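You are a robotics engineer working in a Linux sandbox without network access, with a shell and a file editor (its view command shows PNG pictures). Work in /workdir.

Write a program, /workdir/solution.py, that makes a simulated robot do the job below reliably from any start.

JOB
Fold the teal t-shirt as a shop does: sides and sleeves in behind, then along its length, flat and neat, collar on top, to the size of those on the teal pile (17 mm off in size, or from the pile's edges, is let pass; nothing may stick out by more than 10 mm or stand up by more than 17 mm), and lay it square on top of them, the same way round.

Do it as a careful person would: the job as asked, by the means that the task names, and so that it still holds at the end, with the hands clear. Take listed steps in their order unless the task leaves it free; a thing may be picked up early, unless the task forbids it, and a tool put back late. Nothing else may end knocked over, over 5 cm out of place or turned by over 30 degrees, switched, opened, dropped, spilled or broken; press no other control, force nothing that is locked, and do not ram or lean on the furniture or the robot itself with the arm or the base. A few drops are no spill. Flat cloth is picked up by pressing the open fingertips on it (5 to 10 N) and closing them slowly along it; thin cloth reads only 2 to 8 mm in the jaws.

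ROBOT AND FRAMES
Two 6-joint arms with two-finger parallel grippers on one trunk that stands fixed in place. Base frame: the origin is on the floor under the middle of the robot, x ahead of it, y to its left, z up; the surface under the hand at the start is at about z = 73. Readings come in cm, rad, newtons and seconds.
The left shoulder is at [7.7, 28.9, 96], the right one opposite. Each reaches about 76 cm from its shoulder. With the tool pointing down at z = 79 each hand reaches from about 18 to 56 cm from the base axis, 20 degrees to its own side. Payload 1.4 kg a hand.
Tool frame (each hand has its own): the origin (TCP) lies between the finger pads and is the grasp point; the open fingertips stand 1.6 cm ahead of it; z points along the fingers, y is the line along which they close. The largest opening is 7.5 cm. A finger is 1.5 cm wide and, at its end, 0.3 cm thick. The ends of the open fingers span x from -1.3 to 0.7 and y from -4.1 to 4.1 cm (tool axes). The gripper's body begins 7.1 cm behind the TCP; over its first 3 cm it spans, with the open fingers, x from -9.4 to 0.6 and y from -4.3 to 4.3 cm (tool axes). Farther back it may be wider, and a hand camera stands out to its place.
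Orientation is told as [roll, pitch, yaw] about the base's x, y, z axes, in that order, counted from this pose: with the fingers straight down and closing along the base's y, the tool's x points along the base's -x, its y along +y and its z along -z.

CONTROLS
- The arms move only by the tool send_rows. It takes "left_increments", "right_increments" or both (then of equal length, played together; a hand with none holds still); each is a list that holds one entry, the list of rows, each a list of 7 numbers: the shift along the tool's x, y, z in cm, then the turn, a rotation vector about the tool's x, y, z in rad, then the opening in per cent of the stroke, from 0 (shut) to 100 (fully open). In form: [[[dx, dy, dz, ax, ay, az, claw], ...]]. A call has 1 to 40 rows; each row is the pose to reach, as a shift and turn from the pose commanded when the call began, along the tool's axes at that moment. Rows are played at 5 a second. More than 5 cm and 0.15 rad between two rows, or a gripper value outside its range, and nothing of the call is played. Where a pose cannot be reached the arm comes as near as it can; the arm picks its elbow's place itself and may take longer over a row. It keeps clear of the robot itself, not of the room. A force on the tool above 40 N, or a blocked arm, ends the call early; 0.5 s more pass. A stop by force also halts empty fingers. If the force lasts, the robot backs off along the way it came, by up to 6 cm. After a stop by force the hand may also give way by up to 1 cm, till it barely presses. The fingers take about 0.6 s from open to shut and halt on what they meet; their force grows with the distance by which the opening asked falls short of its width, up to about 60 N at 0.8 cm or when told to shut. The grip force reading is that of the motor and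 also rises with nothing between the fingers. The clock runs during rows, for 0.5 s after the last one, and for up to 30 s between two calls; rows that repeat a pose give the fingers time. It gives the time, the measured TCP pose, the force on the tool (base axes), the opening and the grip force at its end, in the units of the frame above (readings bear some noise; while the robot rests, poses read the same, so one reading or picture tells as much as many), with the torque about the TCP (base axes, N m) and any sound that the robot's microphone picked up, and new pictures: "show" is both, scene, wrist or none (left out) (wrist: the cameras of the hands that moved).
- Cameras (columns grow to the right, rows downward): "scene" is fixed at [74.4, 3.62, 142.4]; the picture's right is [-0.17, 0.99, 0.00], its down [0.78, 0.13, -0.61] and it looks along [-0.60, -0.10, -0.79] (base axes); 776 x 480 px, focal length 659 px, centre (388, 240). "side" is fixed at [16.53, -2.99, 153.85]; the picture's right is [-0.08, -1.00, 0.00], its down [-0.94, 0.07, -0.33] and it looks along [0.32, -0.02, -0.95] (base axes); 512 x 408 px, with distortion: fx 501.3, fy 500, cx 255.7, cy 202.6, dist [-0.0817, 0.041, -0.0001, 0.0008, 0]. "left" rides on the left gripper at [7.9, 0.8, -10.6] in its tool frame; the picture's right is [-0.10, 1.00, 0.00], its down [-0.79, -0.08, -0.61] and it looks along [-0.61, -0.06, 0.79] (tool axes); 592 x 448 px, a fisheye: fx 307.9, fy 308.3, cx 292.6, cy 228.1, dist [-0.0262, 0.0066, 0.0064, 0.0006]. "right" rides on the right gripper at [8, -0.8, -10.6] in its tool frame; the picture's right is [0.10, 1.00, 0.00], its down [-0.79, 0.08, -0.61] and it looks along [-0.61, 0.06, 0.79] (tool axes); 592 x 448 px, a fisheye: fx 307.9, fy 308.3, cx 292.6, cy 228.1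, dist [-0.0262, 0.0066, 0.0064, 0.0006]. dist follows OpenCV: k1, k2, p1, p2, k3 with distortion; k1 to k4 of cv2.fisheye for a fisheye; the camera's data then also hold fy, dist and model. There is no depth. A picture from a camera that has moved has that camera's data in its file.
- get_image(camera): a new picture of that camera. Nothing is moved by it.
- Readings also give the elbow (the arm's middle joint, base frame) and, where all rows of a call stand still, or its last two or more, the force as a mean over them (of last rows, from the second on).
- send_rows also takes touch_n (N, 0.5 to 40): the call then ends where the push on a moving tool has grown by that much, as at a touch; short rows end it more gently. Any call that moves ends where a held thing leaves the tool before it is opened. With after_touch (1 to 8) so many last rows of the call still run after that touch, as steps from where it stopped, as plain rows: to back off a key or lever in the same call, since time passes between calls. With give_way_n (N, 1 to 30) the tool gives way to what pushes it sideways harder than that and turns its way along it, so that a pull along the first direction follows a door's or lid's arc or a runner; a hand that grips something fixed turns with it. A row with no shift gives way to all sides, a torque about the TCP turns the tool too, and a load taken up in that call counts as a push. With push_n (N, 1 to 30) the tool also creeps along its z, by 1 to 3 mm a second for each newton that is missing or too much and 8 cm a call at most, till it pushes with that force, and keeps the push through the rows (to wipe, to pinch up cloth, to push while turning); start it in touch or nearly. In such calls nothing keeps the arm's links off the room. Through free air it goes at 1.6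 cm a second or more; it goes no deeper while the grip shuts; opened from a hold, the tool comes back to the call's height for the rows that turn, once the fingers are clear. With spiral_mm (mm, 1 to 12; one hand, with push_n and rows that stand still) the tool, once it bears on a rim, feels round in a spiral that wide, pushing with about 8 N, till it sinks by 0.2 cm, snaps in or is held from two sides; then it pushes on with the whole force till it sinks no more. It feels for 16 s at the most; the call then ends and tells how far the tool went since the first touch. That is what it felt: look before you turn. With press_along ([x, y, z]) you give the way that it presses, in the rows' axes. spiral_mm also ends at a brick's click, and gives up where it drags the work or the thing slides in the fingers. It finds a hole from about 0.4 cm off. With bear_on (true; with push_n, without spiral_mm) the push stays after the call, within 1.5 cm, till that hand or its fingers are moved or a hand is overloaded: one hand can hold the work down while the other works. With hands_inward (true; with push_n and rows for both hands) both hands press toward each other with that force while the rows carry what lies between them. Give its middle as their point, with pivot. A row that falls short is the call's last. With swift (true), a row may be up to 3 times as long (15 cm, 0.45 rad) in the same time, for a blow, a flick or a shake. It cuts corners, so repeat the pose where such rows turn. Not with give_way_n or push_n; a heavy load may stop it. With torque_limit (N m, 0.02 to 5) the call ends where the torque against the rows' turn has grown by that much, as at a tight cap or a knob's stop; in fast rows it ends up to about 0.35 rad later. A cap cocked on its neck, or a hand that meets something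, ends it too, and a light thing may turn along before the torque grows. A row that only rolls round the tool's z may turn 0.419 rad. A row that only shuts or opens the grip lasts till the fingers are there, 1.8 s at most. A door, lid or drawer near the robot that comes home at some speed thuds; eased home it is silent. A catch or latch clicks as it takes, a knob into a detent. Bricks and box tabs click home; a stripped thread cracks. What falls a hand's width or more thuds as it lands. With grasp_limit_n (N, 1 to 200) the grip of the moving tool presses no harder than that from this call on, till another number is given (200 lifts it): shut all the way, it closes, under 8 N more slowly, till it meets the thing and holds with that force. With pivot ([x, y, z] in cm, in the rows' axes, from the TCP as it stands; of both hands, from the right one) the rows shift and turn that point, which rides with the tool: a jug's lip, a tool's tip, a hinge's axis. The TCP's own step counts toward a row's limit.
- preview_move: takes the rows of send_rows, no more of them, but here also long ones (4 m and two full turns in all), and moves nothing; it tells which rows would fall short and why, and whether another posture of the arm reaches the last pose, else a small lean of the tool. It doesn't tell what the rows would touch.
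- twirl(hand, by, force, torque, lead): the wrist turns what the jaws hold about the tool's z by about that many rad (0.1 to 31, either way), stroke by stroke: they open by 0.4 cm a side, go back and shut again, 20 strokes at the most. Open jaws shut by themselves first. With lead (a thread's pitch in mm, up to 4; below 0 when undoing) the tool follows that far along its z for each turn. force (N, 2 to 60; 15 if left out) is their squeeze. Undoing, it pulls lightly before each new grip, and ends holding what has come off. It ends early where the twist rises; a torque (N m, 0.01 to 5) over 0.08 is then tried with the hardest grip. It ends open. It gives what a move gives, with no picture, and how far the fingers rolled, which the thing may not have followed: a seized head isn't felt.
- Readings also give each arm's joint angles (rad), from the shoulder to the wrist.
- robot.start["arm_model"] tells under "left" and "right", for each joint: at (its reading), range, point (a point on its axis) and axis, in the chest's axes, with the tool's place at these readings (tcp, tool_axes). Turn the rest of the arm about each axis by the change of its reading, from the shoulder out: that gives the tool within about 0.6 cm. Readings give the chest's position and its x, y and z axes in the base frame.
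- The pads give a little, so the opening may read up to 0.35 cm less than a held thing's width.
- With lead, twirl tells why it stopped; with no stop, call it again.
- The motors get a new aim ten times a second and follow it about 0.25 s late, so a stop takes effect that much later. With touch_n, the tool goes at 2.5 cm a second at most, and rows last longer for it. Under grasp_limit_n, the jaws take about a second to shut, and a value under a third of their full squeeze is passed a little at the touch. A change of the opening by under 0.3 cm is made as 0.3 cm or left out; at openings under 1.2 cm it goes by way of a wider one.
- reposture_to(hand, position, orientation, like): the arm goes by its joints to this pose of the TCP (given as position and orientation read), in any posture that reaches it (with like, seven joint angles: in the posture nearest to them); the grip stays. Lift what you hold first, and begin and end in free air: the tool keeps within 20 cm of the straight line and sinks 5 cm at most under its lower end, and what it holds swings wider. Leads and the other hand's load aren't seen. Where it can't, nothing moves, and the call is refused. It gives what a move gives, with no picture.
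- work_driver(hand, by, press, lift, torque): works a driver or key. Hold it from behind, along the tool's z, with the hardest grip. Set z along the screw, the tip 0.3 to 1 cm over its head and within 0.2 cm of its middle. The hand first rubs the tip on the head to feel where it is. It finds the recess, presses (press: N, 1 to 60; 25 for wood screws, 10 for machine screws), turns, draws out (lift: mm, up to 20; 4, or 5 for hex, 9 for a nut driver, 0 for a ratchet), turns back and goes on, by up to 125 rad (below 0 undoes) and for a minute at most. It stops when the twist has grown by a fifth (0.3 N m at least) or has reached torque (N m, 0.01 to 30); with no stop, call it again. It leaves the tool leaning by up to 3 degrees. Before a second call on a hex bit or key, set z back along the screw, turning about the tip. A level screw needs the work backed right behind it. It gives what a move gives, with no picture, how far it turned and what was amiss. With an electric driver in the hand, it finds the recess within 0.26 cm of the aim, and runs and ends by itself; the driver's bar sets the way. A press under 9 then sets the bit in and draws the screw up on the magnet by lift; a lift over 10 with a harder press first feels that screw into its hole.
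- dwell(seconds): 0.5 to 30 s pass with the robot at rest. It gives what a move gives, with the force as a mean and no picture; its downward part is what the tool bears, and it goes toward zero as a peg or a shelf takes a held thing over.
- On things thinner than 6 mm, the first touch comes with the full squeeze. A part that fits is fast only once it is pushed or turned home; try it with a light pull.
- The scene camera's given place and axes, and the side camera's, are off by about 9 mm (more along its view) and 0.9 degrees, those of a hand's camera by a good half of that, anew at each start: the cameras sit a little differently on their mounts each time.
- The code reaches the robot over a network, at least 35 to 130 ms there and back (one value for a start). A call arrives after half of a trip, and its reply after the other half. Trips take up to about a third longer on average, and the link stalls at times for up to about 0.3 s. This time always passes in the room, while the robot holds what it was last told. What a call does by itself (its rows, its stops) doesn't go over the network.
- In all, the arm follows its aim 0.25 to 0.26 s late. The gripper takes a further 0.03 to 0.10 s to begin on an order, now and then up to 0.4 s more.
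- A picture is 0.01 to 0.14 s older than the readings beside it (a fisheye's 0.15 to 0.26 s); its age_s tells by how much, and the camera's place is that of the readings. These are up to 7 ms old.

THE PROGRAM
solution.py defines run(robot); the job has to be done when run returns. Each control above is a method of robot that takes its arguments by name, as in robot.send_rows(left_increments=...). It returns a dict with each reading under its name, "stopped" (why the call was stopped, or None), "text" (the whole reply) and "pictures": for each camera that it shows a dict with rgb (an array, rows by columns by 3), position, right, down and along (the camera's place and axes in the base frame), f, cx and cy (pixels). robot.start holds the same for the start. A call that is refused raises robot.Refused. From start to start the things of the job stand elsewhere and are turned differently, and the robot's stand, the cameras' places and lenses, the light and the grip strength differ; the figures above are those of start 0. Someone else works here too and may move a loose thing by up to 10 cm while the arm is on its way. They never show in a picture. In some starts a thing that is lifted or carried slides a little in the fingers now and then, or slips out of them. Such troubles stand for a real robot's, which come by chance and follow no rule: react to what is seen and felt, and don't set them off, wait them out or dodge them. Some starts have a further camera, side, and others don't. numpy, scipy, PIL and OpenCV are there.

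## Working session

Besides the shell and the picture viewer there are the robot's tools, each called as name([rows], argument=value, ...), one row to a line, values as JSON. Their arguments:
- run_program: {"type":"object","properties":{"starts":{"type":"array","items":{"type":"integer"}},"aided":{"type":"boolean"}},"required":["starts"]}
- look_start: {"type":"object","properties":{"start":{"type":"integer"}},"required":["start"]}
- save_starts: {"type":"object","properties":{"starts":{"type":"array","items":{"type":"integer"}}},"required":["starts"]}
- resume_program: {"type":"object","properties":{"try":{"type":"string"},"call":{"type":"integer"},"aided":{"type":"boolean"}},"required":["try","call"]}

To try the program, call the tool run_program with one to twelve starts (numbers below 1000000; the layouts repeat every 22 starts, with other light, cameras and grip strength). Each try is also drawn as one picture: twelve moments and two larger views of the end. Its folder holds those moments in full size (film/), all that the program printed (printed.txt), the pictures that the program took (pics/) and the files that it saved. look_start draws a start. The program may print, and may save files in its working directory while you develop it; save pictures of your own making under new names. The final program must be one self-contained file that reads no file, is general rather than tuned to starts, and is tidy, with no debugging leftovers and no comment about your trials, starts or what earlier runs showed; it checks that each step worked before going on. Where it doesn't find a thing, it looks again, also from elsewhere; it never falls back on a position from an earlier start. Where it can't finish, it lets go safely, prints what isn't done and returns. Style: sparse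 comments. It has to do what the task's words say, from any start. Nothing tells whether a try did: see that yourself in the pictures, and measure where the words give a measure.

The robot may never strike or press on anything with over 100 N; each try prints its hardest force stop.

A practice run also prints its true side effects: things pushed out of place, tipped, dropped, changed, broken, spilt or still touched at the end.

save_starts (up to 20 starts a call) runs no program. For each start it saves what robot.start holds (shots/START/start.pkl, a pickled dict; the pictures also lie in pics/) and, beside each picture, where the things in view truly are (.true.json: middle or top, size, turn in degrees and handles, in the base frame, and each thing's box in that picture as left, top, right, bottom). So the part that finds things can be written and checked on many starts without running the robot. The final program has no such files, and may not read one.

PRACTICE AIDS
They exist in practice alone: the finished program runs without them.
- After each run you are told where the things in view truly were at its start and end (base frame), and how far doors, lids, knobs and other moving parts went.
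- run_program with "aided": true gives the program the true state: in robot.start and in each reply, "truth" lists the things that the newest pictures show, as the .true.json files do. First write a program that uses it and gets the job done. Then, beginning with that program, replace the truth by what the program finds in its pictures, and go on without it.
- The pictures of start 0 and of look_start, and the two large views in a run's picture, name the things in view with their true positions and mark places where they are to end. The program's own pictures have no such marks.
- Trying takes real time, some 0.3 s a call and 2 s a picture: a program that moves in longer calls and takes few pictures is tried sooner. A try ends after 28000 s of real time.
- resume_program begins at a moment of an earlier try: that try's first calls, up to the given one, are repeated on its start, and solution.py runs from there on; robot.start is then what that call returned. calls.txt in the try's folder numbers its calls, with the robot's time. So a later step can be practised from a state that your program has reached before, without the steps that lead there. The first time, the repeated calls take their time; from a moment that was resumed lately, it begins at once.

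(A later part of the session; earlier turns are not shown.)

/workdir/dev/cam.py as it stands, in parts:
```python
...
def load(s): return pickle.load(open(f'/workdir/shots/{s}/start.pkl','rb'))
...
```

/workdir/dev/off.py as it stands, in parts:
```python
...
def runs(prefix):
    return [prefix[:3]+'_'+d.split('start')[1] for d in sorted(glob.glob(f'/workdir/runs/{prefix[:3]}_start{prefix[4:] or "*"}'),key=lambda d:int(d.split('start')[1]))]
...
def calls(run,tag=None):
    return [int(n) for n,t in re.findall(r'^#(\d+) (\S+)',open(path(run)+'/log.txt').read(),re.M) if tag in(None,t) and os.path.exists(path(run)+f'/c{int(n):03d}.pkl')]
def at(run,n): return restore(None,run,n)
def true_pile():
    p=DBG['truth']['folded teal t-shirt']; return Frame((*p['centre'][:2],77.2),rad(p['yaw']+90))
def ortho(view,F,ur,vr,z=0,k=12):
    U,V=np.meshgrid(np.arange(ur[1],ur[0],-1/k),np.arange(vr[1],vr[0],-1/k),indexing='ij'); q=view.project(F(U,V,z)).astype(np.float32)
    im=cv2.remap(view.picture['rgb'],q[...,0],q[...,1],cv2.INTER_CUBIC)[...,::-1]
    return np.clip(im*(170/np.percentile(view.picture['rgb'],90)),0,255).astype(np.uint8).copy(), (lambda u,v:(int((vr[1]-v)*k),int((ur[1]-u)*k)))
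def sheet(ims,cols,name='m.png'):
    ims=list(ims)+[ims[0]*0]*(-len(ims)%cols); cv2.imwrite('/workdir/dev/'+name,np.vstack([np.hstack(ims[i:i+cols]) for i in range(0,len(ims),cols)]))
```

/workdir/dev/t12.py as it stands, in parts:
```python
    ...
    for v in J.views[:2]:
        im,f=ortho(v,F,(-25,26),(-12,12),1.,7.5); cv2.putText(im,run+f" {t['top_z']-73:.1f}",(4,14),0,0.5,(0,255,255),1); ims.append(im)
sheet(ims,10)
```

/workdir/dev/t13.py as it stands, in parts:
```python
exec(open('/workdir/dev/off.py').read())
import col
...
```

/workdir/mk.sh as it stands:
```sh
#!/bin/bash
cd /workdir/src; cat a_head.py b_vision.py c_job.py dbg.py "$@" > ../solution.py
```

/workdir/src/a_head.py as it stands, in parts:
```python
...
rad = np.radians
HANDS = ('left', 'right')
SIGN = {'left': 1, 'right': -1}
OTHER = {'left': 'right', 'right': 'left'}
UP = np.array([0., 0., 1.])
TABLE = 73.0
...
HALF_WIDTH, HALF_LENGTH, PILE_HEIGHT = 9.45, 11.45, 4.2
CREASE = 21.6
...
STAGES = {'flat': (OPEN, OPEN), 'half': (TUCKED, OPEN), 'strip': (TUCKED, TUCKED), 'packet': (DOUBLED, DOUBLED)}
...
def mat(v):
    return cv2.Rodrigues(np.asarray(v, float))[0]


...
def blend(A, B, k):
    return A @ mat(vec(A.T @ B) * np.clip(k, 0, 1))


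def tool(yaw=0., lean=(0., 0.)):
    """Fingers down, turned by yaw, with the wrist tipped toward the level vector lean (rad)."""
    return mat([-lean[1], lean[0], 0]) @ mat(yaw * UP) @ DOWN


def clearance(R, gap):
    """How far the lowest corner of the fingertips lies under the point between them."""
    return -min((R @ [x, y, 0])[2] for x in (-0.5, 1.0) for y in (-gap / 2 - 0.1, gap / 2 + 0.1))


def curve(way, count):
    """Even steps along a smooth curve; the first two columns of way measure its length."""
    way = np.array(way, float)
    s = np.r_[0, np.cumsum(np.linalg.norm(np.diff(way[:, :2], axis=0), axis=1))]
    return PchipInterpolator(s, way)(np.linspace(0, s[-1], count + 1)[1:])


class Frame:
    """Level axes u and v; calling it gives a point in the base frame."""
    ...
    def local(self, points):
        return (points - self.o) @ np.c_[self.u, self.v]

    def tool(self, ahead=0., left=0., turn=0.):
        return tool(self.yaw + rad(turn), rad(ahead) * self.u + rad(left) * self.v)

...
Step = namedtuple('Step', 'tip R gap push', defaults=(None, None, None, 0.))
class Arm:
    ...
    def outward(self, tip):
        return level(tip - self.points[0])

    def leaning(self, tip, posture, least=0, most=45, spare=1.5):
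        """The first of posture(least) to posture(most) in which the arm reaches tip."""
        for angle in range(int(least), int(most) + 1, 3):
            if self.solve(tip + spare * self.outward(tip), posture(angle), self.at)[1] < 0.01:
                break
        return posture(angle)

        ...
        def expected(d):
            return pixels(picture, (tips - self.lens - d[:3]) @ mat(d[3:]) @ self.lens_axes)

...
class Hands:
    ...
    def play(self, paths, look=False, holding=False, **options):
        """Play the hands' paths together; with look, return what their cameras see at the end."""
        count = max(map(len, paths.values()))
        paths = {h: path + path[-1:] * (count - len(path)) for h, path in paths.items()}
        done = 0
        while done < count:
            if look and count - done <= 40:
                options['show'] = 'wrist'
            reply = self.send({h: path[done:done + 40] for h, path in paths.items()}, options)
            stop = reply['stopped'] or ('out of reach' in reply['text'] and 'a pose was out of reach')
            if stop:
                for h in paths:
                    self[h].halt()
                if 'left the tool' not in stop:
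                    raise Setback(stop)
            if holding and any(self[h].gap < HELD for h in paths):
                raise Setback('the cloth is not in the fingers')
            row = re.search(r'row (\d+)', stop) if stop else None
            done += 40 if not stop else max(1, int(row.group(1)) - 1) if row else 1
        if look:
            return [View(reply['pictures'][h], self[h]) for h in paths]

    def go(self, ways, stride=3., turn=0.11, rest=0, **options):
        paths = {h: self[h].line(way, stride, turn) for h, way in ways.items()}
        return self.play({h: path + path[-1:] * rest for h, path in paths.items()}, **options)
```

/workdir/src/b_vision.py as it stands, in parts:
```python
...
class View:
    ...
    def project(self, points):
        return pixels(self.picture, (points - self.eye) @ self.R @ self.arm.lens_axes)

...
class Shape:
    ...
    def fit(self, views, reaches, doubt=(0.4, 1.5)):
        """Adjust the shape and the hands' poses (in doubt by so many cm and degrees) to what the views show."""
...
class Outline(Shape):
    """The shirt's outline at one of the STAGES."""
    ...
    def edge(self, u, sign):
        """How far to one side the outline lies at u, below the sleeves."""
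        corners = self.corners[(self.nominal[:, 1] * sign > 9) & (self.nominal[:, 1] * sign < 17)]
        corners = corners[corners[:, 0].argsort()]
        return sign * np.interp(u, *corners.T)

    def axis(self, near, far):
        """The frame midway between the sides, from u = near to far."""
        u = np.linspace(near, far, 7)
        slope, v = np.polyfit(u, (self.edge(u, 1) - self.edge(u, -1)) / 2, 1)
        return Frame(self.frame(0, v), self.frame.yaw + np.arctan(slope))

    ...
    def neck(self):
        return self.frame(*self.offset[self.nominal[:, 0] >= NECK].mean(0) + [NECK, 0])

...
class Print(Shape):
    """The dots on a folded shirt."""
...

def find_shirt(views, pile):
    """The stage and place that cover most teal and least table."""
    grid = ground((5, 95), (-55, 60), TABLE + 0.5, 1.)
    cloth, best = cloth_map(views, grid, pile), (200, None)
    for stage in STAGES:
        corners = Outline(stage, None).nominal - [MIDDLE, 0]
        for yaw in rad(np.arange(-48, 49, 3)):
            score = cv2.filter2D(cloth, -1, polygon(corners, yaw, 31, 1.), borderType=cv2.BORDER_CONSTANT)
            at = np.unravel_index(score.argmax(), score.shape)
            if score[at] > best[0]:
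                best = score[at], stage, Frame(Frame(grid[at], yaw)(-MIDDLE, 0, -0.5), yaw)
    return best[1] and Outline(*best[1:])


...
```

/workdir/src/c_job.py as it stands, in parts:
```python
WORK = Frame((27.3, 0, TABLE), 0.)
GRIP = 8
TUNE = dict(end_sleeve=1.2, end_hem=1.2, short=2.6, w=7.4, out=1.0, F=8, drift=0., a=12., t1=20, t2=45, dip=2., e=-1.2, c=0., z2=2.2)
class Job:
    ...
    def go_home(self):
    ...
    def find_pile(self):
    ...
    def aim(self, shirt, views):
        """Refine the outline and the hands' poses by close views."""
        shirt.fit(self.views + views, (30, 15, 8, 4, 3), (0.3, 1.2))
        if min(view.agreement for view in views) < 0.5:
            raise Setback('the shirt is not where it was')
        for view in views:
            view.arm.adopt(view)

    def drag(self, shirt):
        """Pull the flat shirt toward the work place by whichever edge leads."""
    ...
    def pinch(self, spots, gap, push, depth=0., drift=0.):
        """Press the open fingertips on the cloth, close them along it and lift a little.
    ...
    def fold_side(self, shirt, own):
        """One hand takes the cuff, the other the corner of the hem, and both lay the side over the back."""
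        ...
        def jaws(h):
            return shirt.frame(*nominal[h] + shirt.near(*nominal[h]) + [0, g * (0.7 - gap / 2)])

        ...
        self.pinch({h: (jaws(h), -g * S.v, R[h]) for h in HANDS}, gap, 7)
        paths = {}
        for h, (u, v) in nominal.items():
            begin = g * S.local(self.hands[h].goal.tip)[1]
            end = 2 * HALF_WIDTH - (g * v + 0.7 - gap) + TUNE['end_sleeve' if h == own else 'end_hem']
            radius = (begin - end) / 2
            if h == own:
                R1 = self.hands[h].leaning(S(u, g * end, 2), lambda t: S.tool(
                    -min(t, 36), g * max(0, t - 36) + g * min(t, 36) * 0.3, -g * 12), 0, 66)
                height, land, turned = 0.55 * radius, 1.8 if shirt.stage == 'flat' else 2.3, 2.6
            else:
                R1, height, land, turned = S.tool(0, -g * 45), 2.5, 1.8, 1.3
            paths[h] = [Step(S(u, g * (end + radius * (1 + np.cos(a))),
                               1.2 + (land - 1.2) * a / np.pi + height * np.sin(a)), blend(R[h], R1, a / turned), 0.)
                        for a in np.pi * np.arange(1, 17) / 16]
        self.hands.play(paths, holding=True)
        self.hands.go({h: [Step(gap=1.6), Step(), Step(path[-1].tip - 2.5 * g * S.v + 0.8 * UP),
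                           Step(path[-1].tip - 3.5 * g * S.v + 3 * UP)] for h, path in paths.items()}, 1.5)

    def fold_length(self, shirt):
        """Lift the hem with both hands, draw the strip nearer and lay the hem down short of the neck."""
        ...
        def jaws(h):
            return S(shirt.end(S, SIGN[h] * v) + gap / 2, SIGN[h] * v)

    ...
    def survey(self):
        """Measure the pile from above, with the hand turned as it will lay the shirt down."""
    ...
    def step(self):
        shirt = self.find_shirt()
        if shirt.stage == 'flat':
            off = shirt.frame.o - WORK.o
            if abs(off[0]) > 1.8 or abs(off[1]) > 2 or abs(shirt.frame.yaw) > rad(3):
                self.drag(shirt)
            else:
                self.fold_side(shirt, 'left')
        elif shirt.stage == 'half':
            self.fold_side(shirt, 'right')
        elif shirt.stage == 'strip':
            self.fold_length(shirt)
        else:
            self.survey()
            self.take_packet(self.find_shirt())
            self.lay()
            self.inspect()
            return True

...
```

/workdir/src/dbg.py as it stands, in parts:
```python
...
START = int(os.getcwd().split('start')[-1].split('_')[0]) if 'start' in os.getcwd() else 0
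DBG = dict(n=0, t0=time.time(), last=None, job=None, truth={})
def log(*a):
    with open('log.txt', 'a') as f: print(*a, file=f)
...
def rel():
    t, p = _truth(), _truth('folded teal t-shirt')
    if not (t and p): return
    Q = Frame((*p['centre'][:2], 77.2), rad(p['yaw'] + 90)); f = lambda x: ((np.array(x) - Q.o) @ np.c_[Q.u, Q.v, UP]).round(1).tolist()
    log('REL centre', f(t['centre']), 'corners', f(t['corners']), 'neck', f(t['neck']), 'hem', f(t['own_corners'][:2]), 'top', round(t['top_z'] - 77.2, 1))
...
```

```bash
cd /workdir; grep -v -E '^      (du|dv|view)' runs/022_start34/log.txt | cut -c1-220 | tail -70; ls runs/022_start34/*.pkl | tr '\n' ' ' | sed 's/runs.022_start34.//g'
```

```text
#40 pinch t=140.8 real=808  
    l [47.84  5.09 74.54] err [0.09 0.52 0.09] [ 0.9 -0.2  0.6] F [-1.5, 2.1, -2.4] w 0.34 g 33.5
#41 snap t=141.9 real=821  
    l [48.04  4.45 74.86] err [ 0.29 -0.11  0.4 ] [-0.  -0.6  0.3] F [-2.9, 3.5, 0.8] w 0.42 g 10.6
    r [ 37.86 -29.97  89.9 ] err [-0.14  0.03 -0.1 ] [-0.1  0.4  0.2] F [-5.2, 2.1, -3.7] w 7.49 g 0.1
    T [[50.6, -0.3, 74.4], [51.2, 6.5, 74.0], [46.2, 1.2, 74.7], [45.2, 9.0, 74.5]] [54.6, 4.1, 73.2] top 77.0
#42 experiment t=143.8 real=837  
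    l [47.57  4.63 81.67] err [ 0.11  0.07 -0.33] [ 0.4 -0.1 -0.1] F [0.9, 0.1, -4.2] w 0.42 g 10.8
#43 snap t=144.8 real=851  
    l [47.16  4.85 81.77] err [-0.29  0.29 -0.23] [0.6 0.9 0.1] F [2.6, -1.3, -2.6] w 0.42 g 10.2
    r [ 37.89 -30.02  89.91] err [-0.11 -0.02 -0.09] [ 0.2  0.3 -0. ] F [-2.9, 0.0, -2.9] w 7.49 g 0.1
    T [[50.2, -0.3, 79.0], [50.8, 5.3, 75.6], [46.8, 0.9, 74.7], [47.8, 6.4, 76.0]] [54.9, 4.7, 73.2] top 83.5
#44 experiment t=147.7 real=869  
    l [40.23  7.47 97.32] err [-0.19 -0.01  0.32] [-0.9  0.5  0.4] F [6.8, -3.0, 1.7] w 0.42 g 10.9
#45 snap t=148.7 real=877  
    l [40.28  7.5  97.04] err [-0.15  0.01  0.04] [-0.4  0.2  0.2] F [0.9, 1.0, 2.2] w 0.42 g 10.2
    r [ 37.95 -29.9   90.02] err [-0.05  0.1   0.02] [0.2 0.1 0.1] F [-0.1, -0.9, -2.8] w 7.49 g 0.1
    T [[44.2, 6.9, 85.8], [45.8, 5.5, 93.5], [43.5, 9.4, 74.9], [43.5, 7.5, 92.5]] [51.4, 8.0, 81.3] top 98.7
#46 experiment t=157.4 real=937  
    l [39.46 42.17 97.6 ] err [-0.15  0.31 -0.42] [0.5 0.8 0.5] F [-7.2, -4.4, -4.1] w 0.38 g 9.2
#47 experiment t=158.2 real=942  
    l [39.76 43.77 97.39] err [-0.08  0.21 -0.21] [0.3 0.4 0. ] F [-7.9, -4.6, -3.7] w 0.38 g 9.0
#48 observe t=161.1 real=959  
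    r [46.22 12.51 90.51] err [0.22 1.1  0.51] [ 2.1 -1.2  0.9] F [-6.6, -7.0, -1.3] w 7.49 g 0.1
#49 snap t=162.1 real=967  
    l [39.85 43.71 97.58] err [ 0.    0.15 -0.02] [ 0.3  0.2 -0.1] F [-0.9, -0.3, -3.4] w 0.38 g 9.0
    r [46.09 11.85 90.98] err [0.09 0.44 0.98] [ 1.4 -0.7 -0. ] F [-0.5, -0.7, 2.2] w 7.49 g 0.0
    T [[34.9, 42.1, 83.9], [34.3, 45.6, 92.2], [35.5, 36.1, 75.0], [36.5, 41.1, 94.0]] [29.6, 40.7, 80.1] top 99.9
#50 experiment t=164.2 real=985  
    l [42.38 44.53 91.11] err [-0.01  0.05 -0.05] [0.1 0.3 0.2] F [-8.9, -2.8, -2.0] w 0.38 g 8.9
    r [45.66 11.07 89.53] err [-0.34 -0.35 -0.47] [-0.8  0.8 -0. ] F [0.4, 1.3, 1.3] w 7.49 g 0.0
    T [[34.7, 43.2, 78.4], [35.8, 45.8, 86.2], [35.1, 36.9, 74.1], [39.0, 41.8, 87.7]] [29.8, 42.2, 75.6] top 93.4
#51 experiment t=166.3 real=1004  
    l [48.62 46.82 87.06] err [-0.31  0.   -0.03] [0.1 0.3 0.4] F [-12.6, -4.4, -2.4] w 0.38 g 9.4
    r [45.71 11.12 89.57] err [-0.29 -0.3  -0.43] [-0.8  0.7  0.1] F [-3.3, -3.8, -0.8] w 7.49 g 0.1
    T [[36.7, 43.2, 79.7], [40.6, 47.6, 85.2], [35.2, 36.8, 74.3], [44.6, 44.0, 85.6]] [31.7, 42.1, 77.5] top 89.5
#52 experiment t=168.6 real=1030  
    l [53.24 48.2  79.51] err [-0.36 -0.28 -0.19] [-0.2  0.7 -0. ] F [-14.5, -5.5, 0.8] w 0.38 g 9.3
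    r [46.01 11.35 89.98] err [ 0.01 -0.07 -0.02] [-0.2  0.1 -0. ] F [-7.9, -7.8, -1.7] w 7.49 g 0.1
    T [[40.4, 44.3, 80.3], [46.6, 49.2, 82.9], [36.5, 36.0, 75.6], [50.2, 45.2, 81.4]] [36.3, 44.6, 76.9] top 83.7
#53 experiment t=171.2 real=1051  
    l [58.81 50.72 85.12] err [0.51 0.56 0.42] [  5.4 -11.7   2.1] F [7.5, 4.9, -0.1] w 3.46 g 0.0
#54 final t=172.6 real=1054  
    l [58.01 50.12 92.55] err [-0.29 -0.04 -0.15] [  6.3 -15.5   2.7] F [8.3, 3.9, 0.3] w 3.46 g 0.0
Traceback (most recent call last):
  File "solution.py", line 952, in run
    try: globals().get('experiment', _run0)(robot)
         ~~~~~~~~~~~~~~~~~~~~~~~~~~~~~~~~~~^^^^^^^
  File "solution.py", line 1005, in experiment
    final(J)
    ~~~~~^^^
  File "solution.py", line 979, in final
    J.hands.go({'left': [Step(tip, R, 0.)], 'right': [Step()]}, 4, 0.14, rest=2, look=True)
    ~~~~~~~~~~^^^^^^^^^^^^^^^^^^^^^^^^^^^^^^^^^^^^^^^^^^^^^^^^^^^^^^^^^^^^^^^^^^^^^^^^^^^^^
  File "solution.py", line 304, in go
    return self.play({h: path + path[-1:] * rest for h, path in paths.items()}, **options)
           ~~~~~~~~~^^^^^^^^^^^^^^^^^^^^^^^^^^^^^^^^^^^^^^^^^^^^^^^^^^^^^^^^^^^^^^^^^^^^^^
  File "solution.py", line 288, in play
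    reply = self.send({h: path[done:done + 40] for h, path in paths.items()}, options)
  File "solution.py", line 904, in _send
    r = _send0(self, paths, options); DBG['n'] += 1; DBG['last'] = r; tag = _caller(); _note(r)
  File "solution.py", line 275, in send
    reply = self.robot.send_rows(**{h + '_increments': [r.tolist()] for h, r in rows.items()}, **options)
Refused: row 3 steps farther than a row can; nothing moved

c033.pkl c036.pkl c037.pkl c041.pkl c043.pkl c045.pkl c049.pkl c050.pkl c051.pkl c052.pkl 
```

```bash
cd /workdir; grep -v -E '^      (du|dv|view)' runs/022_start34/log.txt | cut -c1-220 | head -36; python3 dev/pp.py 4 440 022 36/l,37/l,41/l,41/r,43/r,45/r,45/s,49/r
```

```text
#33 go_home t=119.2 real=667  
    l [34.86 22.05 99.07] err [-0.14  0.05  0.07] [-0.   0.  -0.1] F [-6.0, 2.8, -4.4] w 0.0 g 28.6
    r [ 34.97 -21.94  98.97] err [-0.03  0.06 -0.03] [ 0.1  0.1 -0.1] F [-6.2, -1.5, -3.7] w 0.0 g 19.6
    T [[58.5, -4.0, 74.3], [59.7, 2.9, 74.0], [54.2, -2.1, 74.6], [53.4, 5.9, 74.5]] [62.9, -0.2, 73.2] top 77.3
  FIT find_shirt packet [20.07  3.41 73.  ] -4.3 cpu 0.03
      neck err [0.45 0.32] corners [[38.9, -4.5], [39.6, 2.5], [34.4, -2.9], [33.0, 5.0]]
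      misfit 0.0
#34 press_drag t=121.9 real=672  
    l [47.57  7.34 77.09] err [-0.31  0.36 -0.01] [0.9 0.7 0.3] F [1.1, 0.3, 2.7] w 0.61 g 0.0
    r [47.02 -4.33 77.08] err [-0.3  -0.32 -0.02] [-0.8  0.7 -0.1] F [0.4, -0.5, 2.9] w 0.61 g 0.1
#35 press_drag t=125.3 real=719  
    l [39.6  10.32 73.76] err [ 0.4  -0.18 -0.  ] [-0.  -1.2  0. ] F [6.5, -3.3, -0.4] w 0.61 g 0.1
    r [40.23 -0.4  74.14] err [1.03 0.1  0.37] [ 0.9 -2.2 -0.4] F [9.3, 1.7, 0.9] w 0.61 g 0.0
#36 go_home t=128.2 real=734  
    l [34.79 22.03 99.47] err [-0.21  0.03  0.47] [-0.5 -0.4 -0.5] F [-2.3, -0.5, -3.9] w 0.0 g 28.6
    r [ 34.81 -22.03  99.39] err [-0.19 -0.03  0.39] [ 0.5 -0.4  0.1] F [-0.3, 0.2, -3.6] w 0.0 g 35.0
    T [[50.6, 0.0, 74.3], [51.0, 7.2, 73.9], [46.2, 1.6, 74.6], [44.6, 9.4, 74.5]] [54.6, 4.3, 73.2] top 77.0
  FIT find_shirt packet [11.4   3.99 73.  ] 0.6 cpu 0.03
      neck err [0.21 0.14] corners [[39.2, -4.4], [39.6, 2.8], [34.8, -2.8], [33.3, 5.1]]
      misfit 0.0
#37 experiment t=132.9 real=744  
    l [51.67  5.09 78.58] err [-0.03  0.16  0.08] [ 0.3 -0.1  0. ] F [8.6, -5.2, -0.8] w 7.37 g 0.1
    r [ 37.78 -30.14  89.66] err [-0.22 -0.14 -0.34] [-0.2  0.4  0. ] F [-0.3, 1.1, 2.8] w 7.49 g 0.1
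    T [[50.6, 0.0, 74.3], [51.0, 7.2, 73.9], [46.2, 1.6, 74.6], [44.6, 9.4, 74.5]] [54.6, 4.3, 73.2] top 77.0
  FIT aim packet [11.15  4.31 73.  ] -0.3 cpu 0.03
      neck err [-0.04 -0.21] corners [[39.5, -4.1], [39.8, 3.1], [35.1, -2.5], [33.4, 5.3]]
#38 pinch t=136.1 real=767  
    l [50.82  5.31 73.76] err [-0.63  0.71  0.3 ] [1.4 1.2 0.2] F [1.8, 2.0, 13.9] w 7.37 g 0.0
#39 pinch t=139.6 real=796  
    l [48.32  5.15 74.04] err [0.56 0.59 0.59] [ 0.3 -1.   0.7] F [8.6, -3.5, 7.6] w 2.32 g 0.1
#40 pinch t=140.8 real=808  
    l [47.84  5.09 74.54] err [0.09 0.52 0.09] [ 0.9 -0.2  0.6] F [-1.5, 2.1, -2.4] w 0.34 g 33.5
#41 snap t=141.9 real=821  
    l [48.04  4.45 74.86] err [ 0.29 -0.11  0.4 ] [-0.  -0.6  0.3] F [-2.9, 3.5, 0.8] w 0.42 g 10.6
    r [ 37.86 -29.97  89.9 ] err [-0.14  0.03 -0.1 ] [-0.1  0.4  0.2] F [-5.2, 2.1, -3.7] w 7.49 g 0.1
    T [[50.6, -0.3, 74.4], [51.2, 6.5, 74.0], [46.2, 1.2, 74.7], [45.2, 9.0, 74.5]] [54.6, 4.1, 73.2] top 77.0
```

View /workdir/dev/m.png

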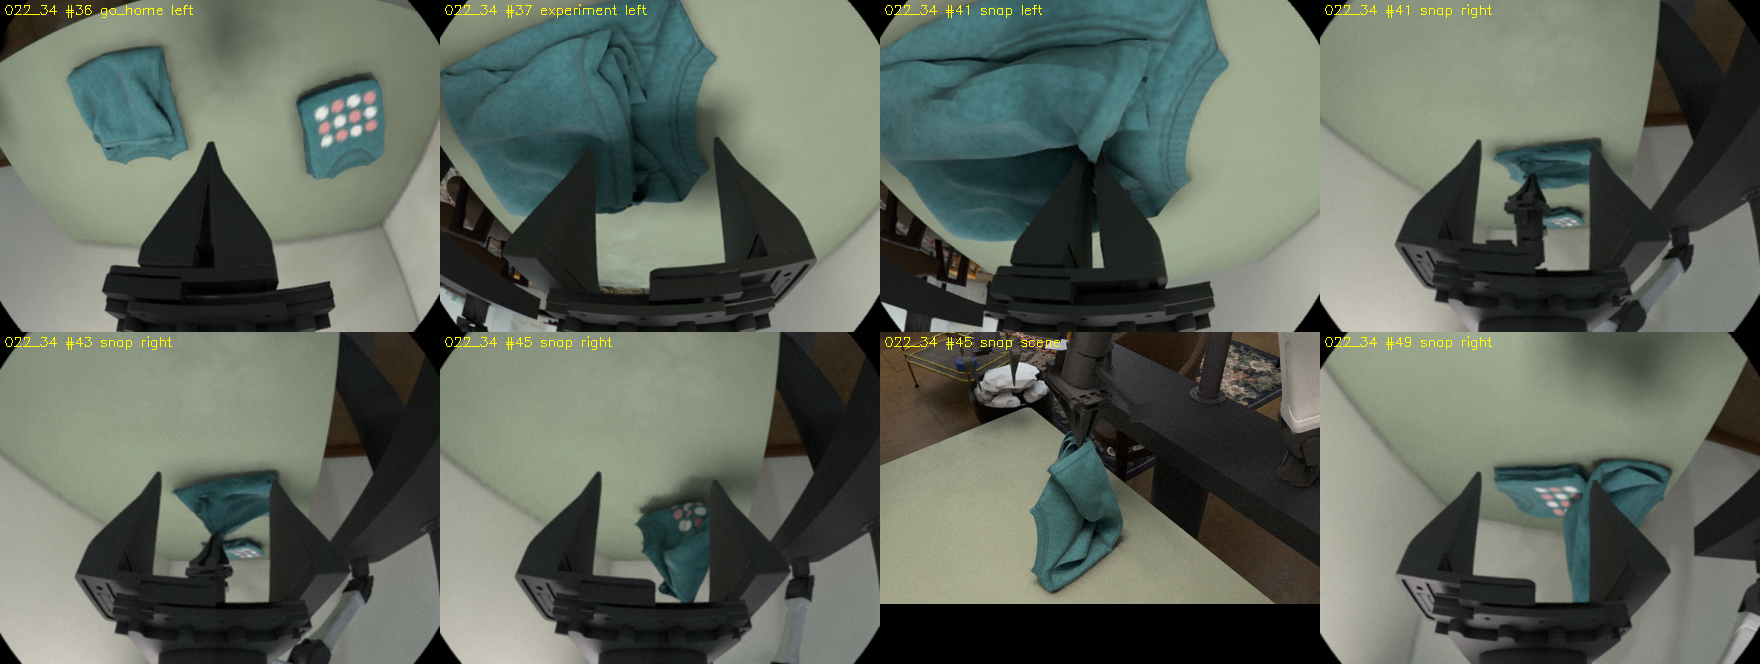

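```bash
cd /workdir; cat >> dev/off.py <<'E'
def heights(views,F,ur,vr,zs,k=6,win=4.):
    U,V=np.meshgrid(np.arange(ur[1],ur[0],-1/k),np.arange(vr[1],vr[0],-1/k),indexing='ij'); G=lambda a,s:cv2.GaussianBlur(a,(0,0),s)
    gs=[np.log(v.picture['rgb'].astype(np.float32).sum(2)+10) for v in views]; sc=[]
    for z in zs:
        o=[]
        for v,g in zip(views,gs):
            q=v.project(F(U,V,z)).astype(np.float32); a=cv2.remap(G(g,0.7),q[...,0],q[...,1],cv2.INTER_LINEAR); a=a-G(a,2.5); o.append(a/np.sqrt(G(a*a,2.5)+2e-5))
        sc.append(sum(G(o[i]*o[j],win) for i in range(len(o)) for j in range(i))/(len(o)*(len(o)-1)/2))
    sc=np.array(sc); from scipy.ndimage import gaussian_filter1d,median_filter
    sc=gaussian_filter1d(sc,1,axis=0); return median_filter(np.array(zs)[sc.argmax(0)],5),sc.max(0)
def colour(Z,C,lo=0,hi=6):
    im=cv2.applyColorMap(np.clip((Z-lo)/(hi-lo)*255,0,255).astype(np.uint8),cv2.COLORMAP_TURBO); im[C<0.2]//=4; return im
E
cat > dev/t14.py <<'E'
exec(open('/workdir/dev/off.py').read())
ims=[]
for run in runs('021'):
    ns=calls(run,'go_home')
    if not calls(run,'survey'): continue
    J=at(run,ns[-1]); t=DBG['truth']['teal t-shirt']; c=np.array(t['centre']); F=Frame((c[0],c[1],73),0.)
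    sh=find_shirt(J.views,J.pile).fit(J.views,(40,30,15,8,4,3),(0.2,0.7))
    Z,C=heights(J.views,F,(-15,16),(-13,13),np.arange(-0.5,6.5,0.1),k=7,win=5)
    im,f=ortho(J.views[0],F,(-15,16),(-13,13),2,7); cv2.putText(im,run+f" {t['top_z']-73:.1f}",(4,14),0,0.5,(0,255,255),1); ims+=[im,colour(Z,C)]
bar=colour(np.tile(np.linspace(6,0,ims[0].shape[0])[:,None],(1,ims[0].shape[1])),np.ones(ims[0].shape[:2]))
for z in range(1,6): cv2.putText(bar,str(z),(60,int(bar.shape[0]*(1-z/6))),0,0.5,(0,0,0),2)
sheet(ims+[bar],8)
E
python3 dev/t14.py
```

```text
(no output)
```

View /workdir/dev/m.png

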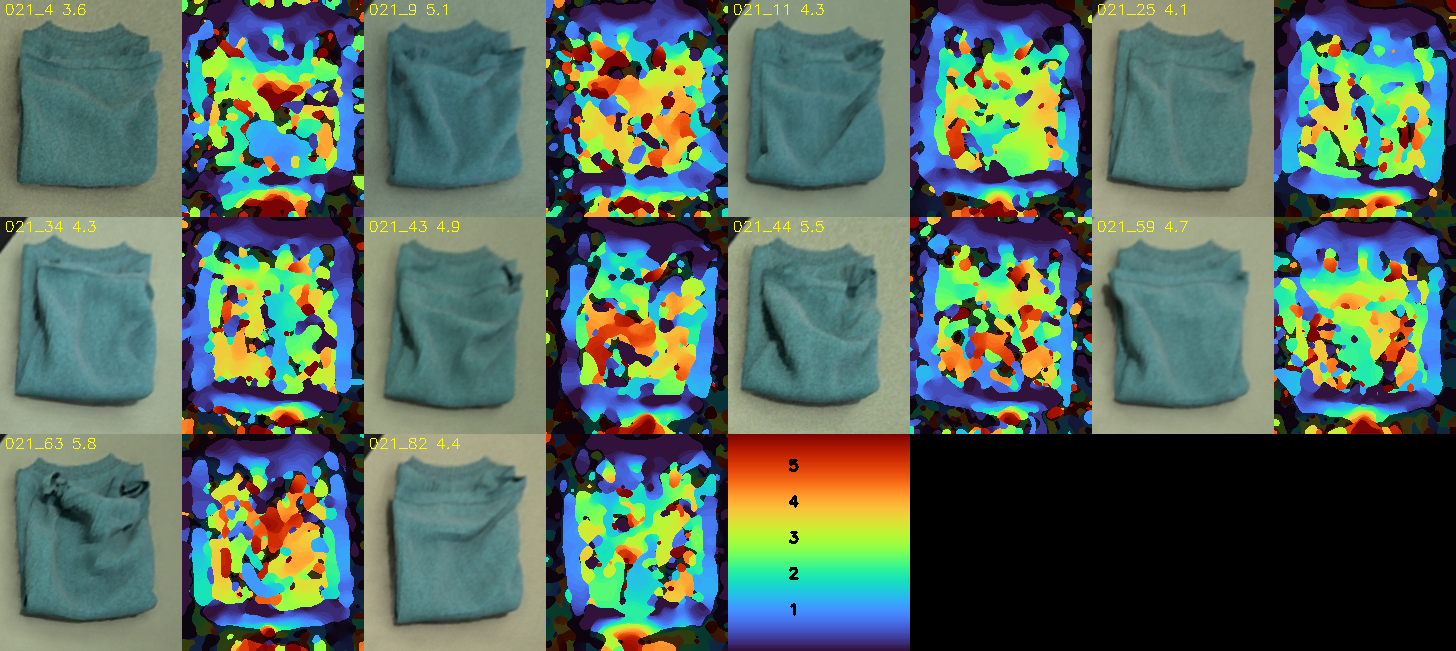

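```bash
cd /workdir; python3 - <<'E'
s=open('src/b_vision.py').read()
s=s.replace("def find_shirt(views, pile):","def find_shirt(views, pile, stages=STAGES, heading=0.):").replace("    for stage in STAGES:\n        corners","    for stage in stages:\n        corners").replace("for yaw in rad(np.arange(-48, 49, 3)):","for yaw in heading + rad(np.arange(-48, 49, 3)):")
open('src/b_vision.py','w').write(s)
s=open('src/c_job.py').read()
s=s.replace("if abs(off[0]) > 1.8 or","if not -0.8 < off[0] < 2 or").replace("WORK = Frame((27.3, 0, TABLE), 0.)","WORK = Frame((27.6, 0, TABLE), 0.)")
s=s.replace("""                    -min(t, 36), g * max(0, t - 36) + g * min(t, 36) * 0.3, -g * 12), 0, 66)""","""                    -min(t, 36), g * max(0, t - 36) + g * min(t, 36) * 0.3, -g * 12), 0, 66, 2.5)""")
s=s.replace("""        self.hands.go({h: [Step(gap=1.6), Step(), Step(path[-1].tip - 2.5 * g * S.v + 0.8 * UP),
                           Step(path[-1].tip - 3.5 * g * S.v + 3 * UP)] for h, path in paths.items()}, 1.5)""","""        self.hands.go({h: [Step(gap=1.6), Step(), Step(path[-1].tip - 2.5 * g * S.v + 0.8 * UP),
                           Step(path[-1].tip - 3 * g * S.v + 3 * UP - 2 * (h == own) * S.u)]
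                       for h, path in paths.items()}, 1.5)""")
open('src/c_job.py','w').write(s)
s=open('src/a_head.py').read()
s=s.replace("""            stop = reply['stopped'] or ('out of reach' in reply['text'] and 'a pose was out of reach')
""","""            short = max(map(float, re.findall(r'short by ([\\d.]+) cm', reply['text'])), default=0)
            stop = reply['stopped'] or (short > 1.5 and 'a pose was out of reach')
""")
open('src/a_head.py','w').write(s)
E
python3 - <<'E'
import pickle,glob
for f in sorted(glob.glob('/workdir/runs/021_start76/c*.pkl')):
    r=pickle.load(open(f,'rb'))['r']
    if 'out of reach' in r['text']: print(f,r['stopped'],r['text'][:1200])
E
```

```text
/workdir/runs/021_start76/c027.pkl None t: 92.5
left_position: [27.36, -14.97, 75.38]
left_orientation: [0.011, -0.037, 0.102]
left_contact_force: [8.1, -12.2, 4.0]
left_torque: [0.12, 0.11, -0.09]
left_width: 2.35
left_grip_force: 0.0
left_joint angles: [1.059, 1.21, 0.0, 0.831, 1.096, 1.609, 1.161]
left_elbow: [19.1, 6.69, 105.3]
left hand out of reach, approached as far as the arm can: row 1 (row 1: the arm would meet the robot's body; short by 1.6 cm and 0.0 rad)
right_position: [53.04, -22.8, 74.82]
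right_orientation: [0.021, -0.262, 0.004]
right_contact_force: [8.6, 0.8, 6.0]
right_torque: [0.07, 0.19, 0.01]
right_width: 2.42
right_grip_force: 0.3
right_joint angles: [0.145, 0.949, 0.0, 1.365, 0.564, 1.587, 0.136]
right_elbow: [29.19, -26.61, 111.42]
left joints allow a turn about the tool's z of: [1.222, -0.873]
right joints allow a turn about the tool's z of: [1.92, -2.269]
chest position: [0.02, 0.01, 96.0]
chest axes: [[1.0, 0.0, 0.0002], [0.0, 1.0, -0.0001], [-0.0002, 0.0001, 1.0]]
```

```bash
cd /workdir; grep -n "short" src/a_head.py; grep -n "heading" src/b_vision.py; grep -n -E "WORK =|-0.8 <|2.5\)$|h == own\) \* S.u" src/c_job.py; ls src
```

```text
289:            short = max(map(float, re.findall(r'short by ([\d.]+) cm', reply['text'])), default=0)
290:            stop = reply['stopped'] or (short > 1.5 and 'a pose was out of reach')
248:def find_shirt(views, pile, stages=STAGES, heading=0.):
254:        for yaw in heading + rad(np.arange(-48, 49, 3)):
1:WORK = Frame((27.6, 0, TABLE), 0.)
140:                    -min(t, 36), g * max(0, t - 36) + g * min(t, 36) * 0.3, -g * 12), 0, 66, 2.5)
149:                           Step(path[-1].tip - 3 * g * S.v + 3 * UP - 2 * (h == own) * S.u)]
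254:            if not -0.8 < off[0] < 2 or abs(off[1]) > 2 or abs(shirt.frame.yaw) > rad(3):
a_head.py
b_vision.py
c_job.py
dbg.py
x1.py
x2.py
x3.py
xb.py
```

```bash
cd /workdir; python3 - <<'E'
s=open('src/a_head.py').read()
s=s.replace("""            short = max(map(float, re.findall(r'short by ([\\d.]+) cm', reply['text'])), default=0)
            stop = reply['stopped'] or (short > 1.5 and 'a pose was out of reach')
""","""            stop = reply['stopped'] or ('out of reach' in reply['text'] and 'a pose was out of reach')
""")
open('src/a_head.py','w').write(s)
E
cat > src/xb.py <<'E'


MOCK = False
def snap(J, hands=('left', 'right')):
    return J.hands.go({h: [Step(), Step()] for h in hands}, look=True)
def look(J, stage, expected):
    J.views = J.go_home()
    if MOCK: return Outline(stage, expected)
    shirt = find_shirt(J.views, J.pile, [stage], expected.yaw)
    return shirt.fit(J.views, (40, 30, 15, 8, 4, 3), (0.2, 0.7))
def about(S, u, at, yaw):
    return Frame(Frame((*at[:2], TABLE), yaw)(-u, 0), yaw)
def slide2(J, frames, spots, z, push=3):
    """Both hands press on the spots and follow the frames."""
    above, slide = {}, {}
    for h, spot in spots.items():
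        arm = J.hands[h]; ends = []
        for F, k in ((frames[0], -0.5), (frames[-1], 0.5)):
            p, o = F(*spot), F(*spots[OTHER[h]]); d = p - o; dist = np.linalg.norm(d)
            roll = 25 if dist < 20 else 8 + 27 * max(0, -d[0] / dist) ** 2
            yaw = 0.6 * k * (frames[-1].yaw - frames[0].yaw) * (dist < 20)
            ends.append(arm.leaning(p, lambda t: tool(yaw, [0, SIGN[h] * rad(roll), 0] - rad(t) * arm.outward(p)), spare=2.5))
        R0, R1 = ends; p = frames[0](*spot)
        above[h] = [Step(p + 9 * UP, R0, 0.6), Step(p + (z[h] + 3.5) * UP)]
        slide[h] = [Step(p + (clearance(R0, 0.6) + z[h] + dz) * UP, R0, 0.6) for dz in (2.2, 1.4, 0.7, 0)]
        for k, F in zip(np.linspace(0, 1, len(frames)), frames):
            R = blend(R0, R1, k)
            slide[h].append(Step(F(*spot, clearance(R, 0.6) + z[h]), R, 0.6, push))
    J.hands.go(above, 4); J.hands.play(slide)
    J.hands.go({h: [Step(J.hands[h].goal.tip + 4.5 * UP)] for h in HANDS}, 2)
def turn_strip(J, S):
    c = S(22.5, 0); way = curve([(0, 0, *c[:2]), (1, 0, 45.5, -5), (2, 0, 46.6, -5), (3, 0, 47.3, 0)], 36)[:, 2:]
    frames = [S] + [about(S, 22.5, p, S.yaw + (np.pi - S.yaw) * k) for p, k in zip(way, np.arange(1, 37) / 36)]
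    for a in (0, 12, 24):
        slide2(J, frames[a:a + 13], {'left': (36, 0), 'right': (9, 0)}, {'left': 0.5, 'right': 0.3})
    return frames[-1]
def turn_packet2(J, S, goal, yaw):
    uc = 33.2; c = S(uc, 0); frames = [about(S, uc, c + (np.r_[goal, TABLE] - c) * k, S.yaw + (yaw - S.yaw) * k) for k in np.arange(28) / 27]
    for a in (0, 9, 18):
        F = frames[a + 4]; d = np.array([0, 6.8, 0.]); m = frames[a + 4].o * 0 + F(uc, 0)
        slide2(J, frames[a:a + 10], {h: tuple(F.local(m + SIGN[h] * d)) for h in HANDS}, {h: 0.6 for h in HANDS})
    return frames[-1]
def slide1(J, S, T, uc, turn, push=5, gap=7.4, z=0.6):
    """The left hand's open fingers press on the packet's middle and take it from S to T."""
    arm = J.hands['left']; a, b = S(uc, 0), T(uc, 0)
    count = int(max(np.linalg.norm(b - a) / 1.5, abs(T.yaw - S.yaw) / 0.11)) + 2; path = []
    for k in np.arange(count + 1) / count:
        F = Frame(a + k * (b - a), S.yaw + k * (T.yaw - S.yaw) + rad(turn))
        R = arm.leaning(F.o, lambda t: F.tool(-t * np.sign(F.u @ arm.outward(F.o))), 0, 30, 0.5)
        path.append(Step(F(0, 0, z + clearance(R, gap)), R, gap, push))
    p, R = path[0].tip, path[0].R
    J.hands.go({'left': [Step(p + 10 * UP, R, gap), Step(p + 4 * UP)], 'right': [Step(np.array([30, -36, TABLE + 22]))]}, 4)
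    J.hands.play({'left': [Step(p + dz * UP, R, gap) for dz in (3, 2.2, 1.4, 0.7, 0)] + path + path[-1:]})
    J.hands.go({'left': [Step(arm.goal.tip + 6 * UP)]}, 2)
def posture2(F, h, back):
    return mat(-rad(back) * F.v) @ F.tool(0, SIGN[h] * 30, -SIGN[h] * 90)
def fold_collar(J, shirt, low):
    H = J.hands; gap, v = 4.5, 7.0; slide, top = (2.5, 8.) if low else (6.5, 17.)
    def frame():
        S = shirt.axis(0, 42); return S, Frame(S(S.local(shirt.neck())[0], 0), S.yaw - np.pi)
    S, F = frame(); jaws = lambda h: F(-0.5 + gap / 2, SIGN[h] * v)
    J.aim(shirt, H.go({h: [Step(jaws(h) + 3 * SIGN[h] * F.v + 9 * UP, posture2(F, h, 6), gap), Step(jaws(h) + 4 * UP)] for h in HANDS}, 4, rest=2, look=True))
    S, F = frame()
    J.pinch({h: (jaws(h), F.u, posture2(F, h, 6)) for h in HANDS}, gap, 7, 0.2)
    hem = F.local(S(shirt.end(S, 0), 0))[0]; end, crease = hem + 2.7 - 3.6 - slide, 22 - slide
    if low: way = curve([(4, 1.5, 0), (3.5, 4, 0), (6, 6.5, 0.1), (crease, top, 0.5), ((crease + end) / 2 + 1, top - 1, 0.8), (end, 3.5, 1)], 26)
    else: way = curve([(4, 1.5, 0), (2.5, 6, 0), (1.3, 11, 0.1), (3.5, 15, 0.2), (crease, top, 0.5), ((crease + end) / 2 + 1, 0.65 * top + 1, 0.8), (end, 3.5, 1)], 26)
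    last = {h: H[h].leaning(F(end + 1.5, SIGN[h] * v, 3.5), lambda t: posture2(F, h, t), -9, spare=1.) for h in HANDS}
    paths = {h: [Step(F(u, SIGN[h] * (v + 0.7 * min(1, 2.5 * k)), z), blend(posture2(F, h, 6), last[h], k), 0.) for u, z, k in way] for h in HANDS}
    for a, b in ((0, 15), (15, 21), (21, 26)): H.play({h: p[a:b] for h, p in paths.items()}, look=True, holding=True)
    H.go({h: [Step(gap=2.), Step(), Step(F(end + 1.5, SIGN[h] * (v + 2), 5)), Step(F(end, SIGN[h] * (v + 4), 8), posture2(F, h, 24))] for h in HANDS}, 1.5)
    return Frame(F(-slide, 0), F.yaw)
def flip(J, shirt, reverse):
    """Two hands take the near end, let the packet hang and lay it down the other way up."""
    H = J.hands; gap, v, out = (7.0, 6.3, 0.8) if reverse else (5.5, 6.3, 1.0)
    def frame():
        S = shirt.axis(CREASE, 42)
        return Frame(S(S.local(shirt.neck())[0] + 0.8, 0), S.yaw - np.pi) if reverse else Frame(S(shirt.end(S, 0), 0), S.yaw)
    F = frame(); jaws = lambda h: F(gap / 2 - out, SIGN[h] * v); back = 9 if reverse else 5
    J.aim(shirt, H.go({h: [Step(jaws(h) + 3 * SIGN[h] * F.v + 10 * UP, posture2(F, h, back), gap), Step(jaws(h) + 5.5 * UP)] for h in HANDS}, 4, rest=2, look=True))
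    F = frame(); J.pinch({h: (jaws(h), F.u, posture2(F, h, back)) for h in HANDS}, gap, 8, 0.2, 1.)
    d = gap - out; L = 22.5 - d; x0 = F(d, 0)[0]; G = Frame((0, F(d, 0)[1], TABLE), 0.); xh = 33
    up = curve([(x0, 1.5, 0), (x0 + 0.3 * (xh - x0) - 1, 8, 0.3), (xh - 1, L - 1, 0.9), (xh, L + 3.5, 1)], 16)
    H.play({h: [Step(G(x, SIGN[h] * (v + 0.6 * k), z), posture2(G, h, back * (1 - k)), 0.) for x, z, k in up] for h in HANDS}, look=True, holding=True)
    down = curve([(xh, L + 3.5, 0), (xh + 2, L, 0), (xh + 0.5 * L, 0.7 * L, 0.4), (xh + L, 6, 0.9), (xh + L + 2.5, 2.5, 1)], 18)
    last = {h: H[h].leaning(G(xh + L + 4, SIGN[h] * v, 2.5), lambda t: posture2(G, h, t), -21, spare=1.) for h in HANDS}
    H.play({h: [Step(G(x, SIGN[h] * (v + 0.6), z), blend(posture2(G, h, 0), last[h], k), 0.) for x, z, k in down] for h in HANDS}, look=True, holding=True)
    e = xh + L + 2.5
    H.go({h: [Step(gap=2.5), Step(), Step(G(e + 2.5, SIGN[h] * (v + 2), 4.5)), Step(G(e + 3, SIGN[h] * (v + 4), 8), posture2(G, h, 15))] for h in HANDS}, 1.5)
    return about(G, 33.2, G(e + d - 11.5, 0), 0. if reverse else np.pi)
def tow(J, shirt, gap, high, low_at):
    H = J.hands; arm = H['left']; P = J.pile; out = 0.8
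    def middle(): S = shirt.axis(CREASE, 42); return S, (shirt.end(S, 0) + S.local(shirt.neck())[0] + 1.6) / 2
    S, uc = middle(); c = P(0, -26.5); T = about(S, uc, c, P.yaw)
    slide1(J, S, T, uc, -90 if P.yaw > rad(-10) and False else 0)
    arm.errors = J.pile_errors; J.views = []
    tip = P(0, -19, 14); R = arm.leaning(tip, lambda t: P.tool(-t), 6)
    views = H.go({'left': [Step(tip, R, gap)], 'right': [Step(np.array([min(P.o[0], 44), P.o[1] - 52, TABLE + 22]), tool(rad(75), (-rad(5), -rad(20))), 0.)]}, 4, 0.14, rest=2, look=True)
    shirt.frame = Frame(T.o + shirt.frame.o * 0, T.yaw); shirt.offset[:, 1] -= shirt.offset[:, 1].mean() * 0
    dots = Print(P).fit(views[:1], (12, 8, 4, 2), (0.01, 0.01)); P2 = dots.frame
    shirt.fit(views[:1], (30, 15, 8, 4, 3), (0.01, 0.01)); S, uc = middle(); half = (shirt.edge(uc, 1) + shirt.edge(uc, -1)) / 2
    log('beside', P2.local(S(uc, 0)), np.degrees(S.yaw - P2.yaw), 'half', half, 'length', 2 * (uc - shirt.end(S, 0)), 'pile moved', P.local(P2.o))
    P = P2; jaws = S(uc - 0.3, half + out - gap / 2); R = arm.leaning(jaws, lambda t: S.tool(-t, 9), 0)
    H.go({'left': [Step(jaws + 9 * UP, R), Step(jaws + 5 * UP)]}, 4)
    J.pinch({'left': (jaws, -S.v, R)}, gap, 8, 0.2, 1.); snap(J)
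    u0, v0 = P.local(arm.goal.tip); v1 = half + out - gap + 0.5; h = high - PILE_HEIGHT
    way = curve([(v0, -2.9, 0, u0), (v0 + 1.5, h - 3, 0.4, u0), (-15, h, 0.8, (u0 - 0.3) / 2), (low_at, h, 1, -0.3), ((low_at + v1) / 2, 2.5 + 0.15 * (h - 2.5), 1, -0.3), (v1, 1.8, 1, -0.3)], 24)
    end = P(0, v1 + 4, 3)
    R1 = arm.leaning(end, lambda t: P.tool(-max(0, t - 30) * 0.5 - 10, 45 - t), 0, 75, 1)
    path = [Step(P(u, v, z), blend(R, R1, k), 0.) for v, z, k, u in way]
    for a, b in ((0, 8), (8, 13), (13, 18), (18, 24)): H.play({'left': path[a:b], 'right': [H['right'].goal]}, look=True, holding=True)
    H.go({'left': [Step(gap=2.5), Step(), Step(arm.goal.tip + 2.2 * UP + 4 * P.v), Step(arm.goal.tip + 7 * UP + 4 * P.v)]}, 1.5)
def final(J):
    arm, P = J.hands['left'], J.pile
    for u, v, z in ((0, 0, 18), (-4, -8, 11), (-4, 8, 11)):
        tip = P(u, v, z); R = arm.leaning(tip, lambda t: P.tool(-t), 6, 66)
        J.hands.go({'left': [Step(tip, R, 0.)], 'right': [Step()]}, 4, 0.11, rest=2, look=True)
    rel()
E
cat > src/x4.py <<'E'
PLAN = {0: ('P1', 0), 1: ('P1', 1), 2: ('P2', 0), 3: ('P3', 0)}
def experiment(robot):
    kind, low = PLAN[START // 22 % 4]; towing = [(4.5, 8.5, -5), (6, 11, -4), (6, 8.5, -3)][START // 88 % 3]; log(kind, low, towing); DBG['both'] = True
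    J = Job(robot); J.find_pile(); J.survey()
    for _ in range(8):
        shirt = J.find_shirt()
        if shirt.stage == 'strip': break
        off = shirt.frame.o - WORK.o
        if shirt.stage == 'half': J.fold_side(shirt, 'right')
        elif not -0.8 < off[0] < 2 or abs(off[1]) > 2 or abs(shirt.frame.yaw) > rad(3): J.drag(shirt)
        else: J.fold_side(shirt, 'left')
    if kind == 'P1':
        shirt = look(J, 'strip', turn_strip(J, shirt.axis(0, 42)))
        shirt = look(J, 'packet', fold_collar(J, shirt, low))
    else:
        TUNE['short'] = 1.2 if kind == 'P2' else 2.
        J.fold_length(shirt); shirt = look(J, 'packet', shirt.frame)
        if kind == 'P2':
            shirt = look(J, 'packet', turn_packet2(J, shirt.axis(CREASE, 42), (37.5, -2), np.pi))
            shirt = look(J, 'packet', flip(J, shirt, True))
        else:
            shirt = look(J, 'packet', flip(J, shirt, False))
            S = shirt.axis(CREASE, 42); T = about(S, 33.2, (42, 2), 0.); slide1(J, S, T, 33.2, -90)
            shirt = look(J, 'packet', T)
    tow(J, shirt, *towing); final(J)
def mock_patch(M):
    global MOCK; MOCK = True
E
./mk.sh xb.py x4.py; python3 dev/mock2.py q 12 38 44 87 2>&1 | cut -c1-150
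```

```text
== 12 #59 final t=145.0
P1 0 (4.5, 8.5, -5)
beside [  0.  -26.5] 0.0 half 9.45 length 23.4 pile moved [0. 0.]
== 38 #59 final t=144.8
P1 1 (4.5, 8.5, -5)
beside [  0.  -26.5] 0.0 half 9.45 length 23.39999999999999 pile moved [0. 0.]
== 44 #66 final t=167.4
P2 0 (4.5, 8.5, -5)
#11 pinch t=28.0 gap 2.0 at 0/7 stand 0.9
#12 pinch t=30.4 gap 4.0 at 0/9 stand 0.9
beside [ -0.  -26.5] 0.0 half 9.45 length 23.399999999999984 pile moved [0. 0.]
error
== 87 #40 slide1 t=111.4
P3 0 (4.5, 8.5, -5)
Traceback (most recent call last):
  File "/workdir/solution.py", line 953, in run
  File "/workdir/solution.py", line 1095, in experiment
  File "/workdir/solution.py", line 1007, in slide1
  File "/workdir/solution.py", line 288, in play
  File "/workdir/solution.py", line 905, in _send
  File "/workdir/solution.py", line 275, in send
  File "/workdir/dev/mock2.py", line 19, in send_rows
AssertionError
```

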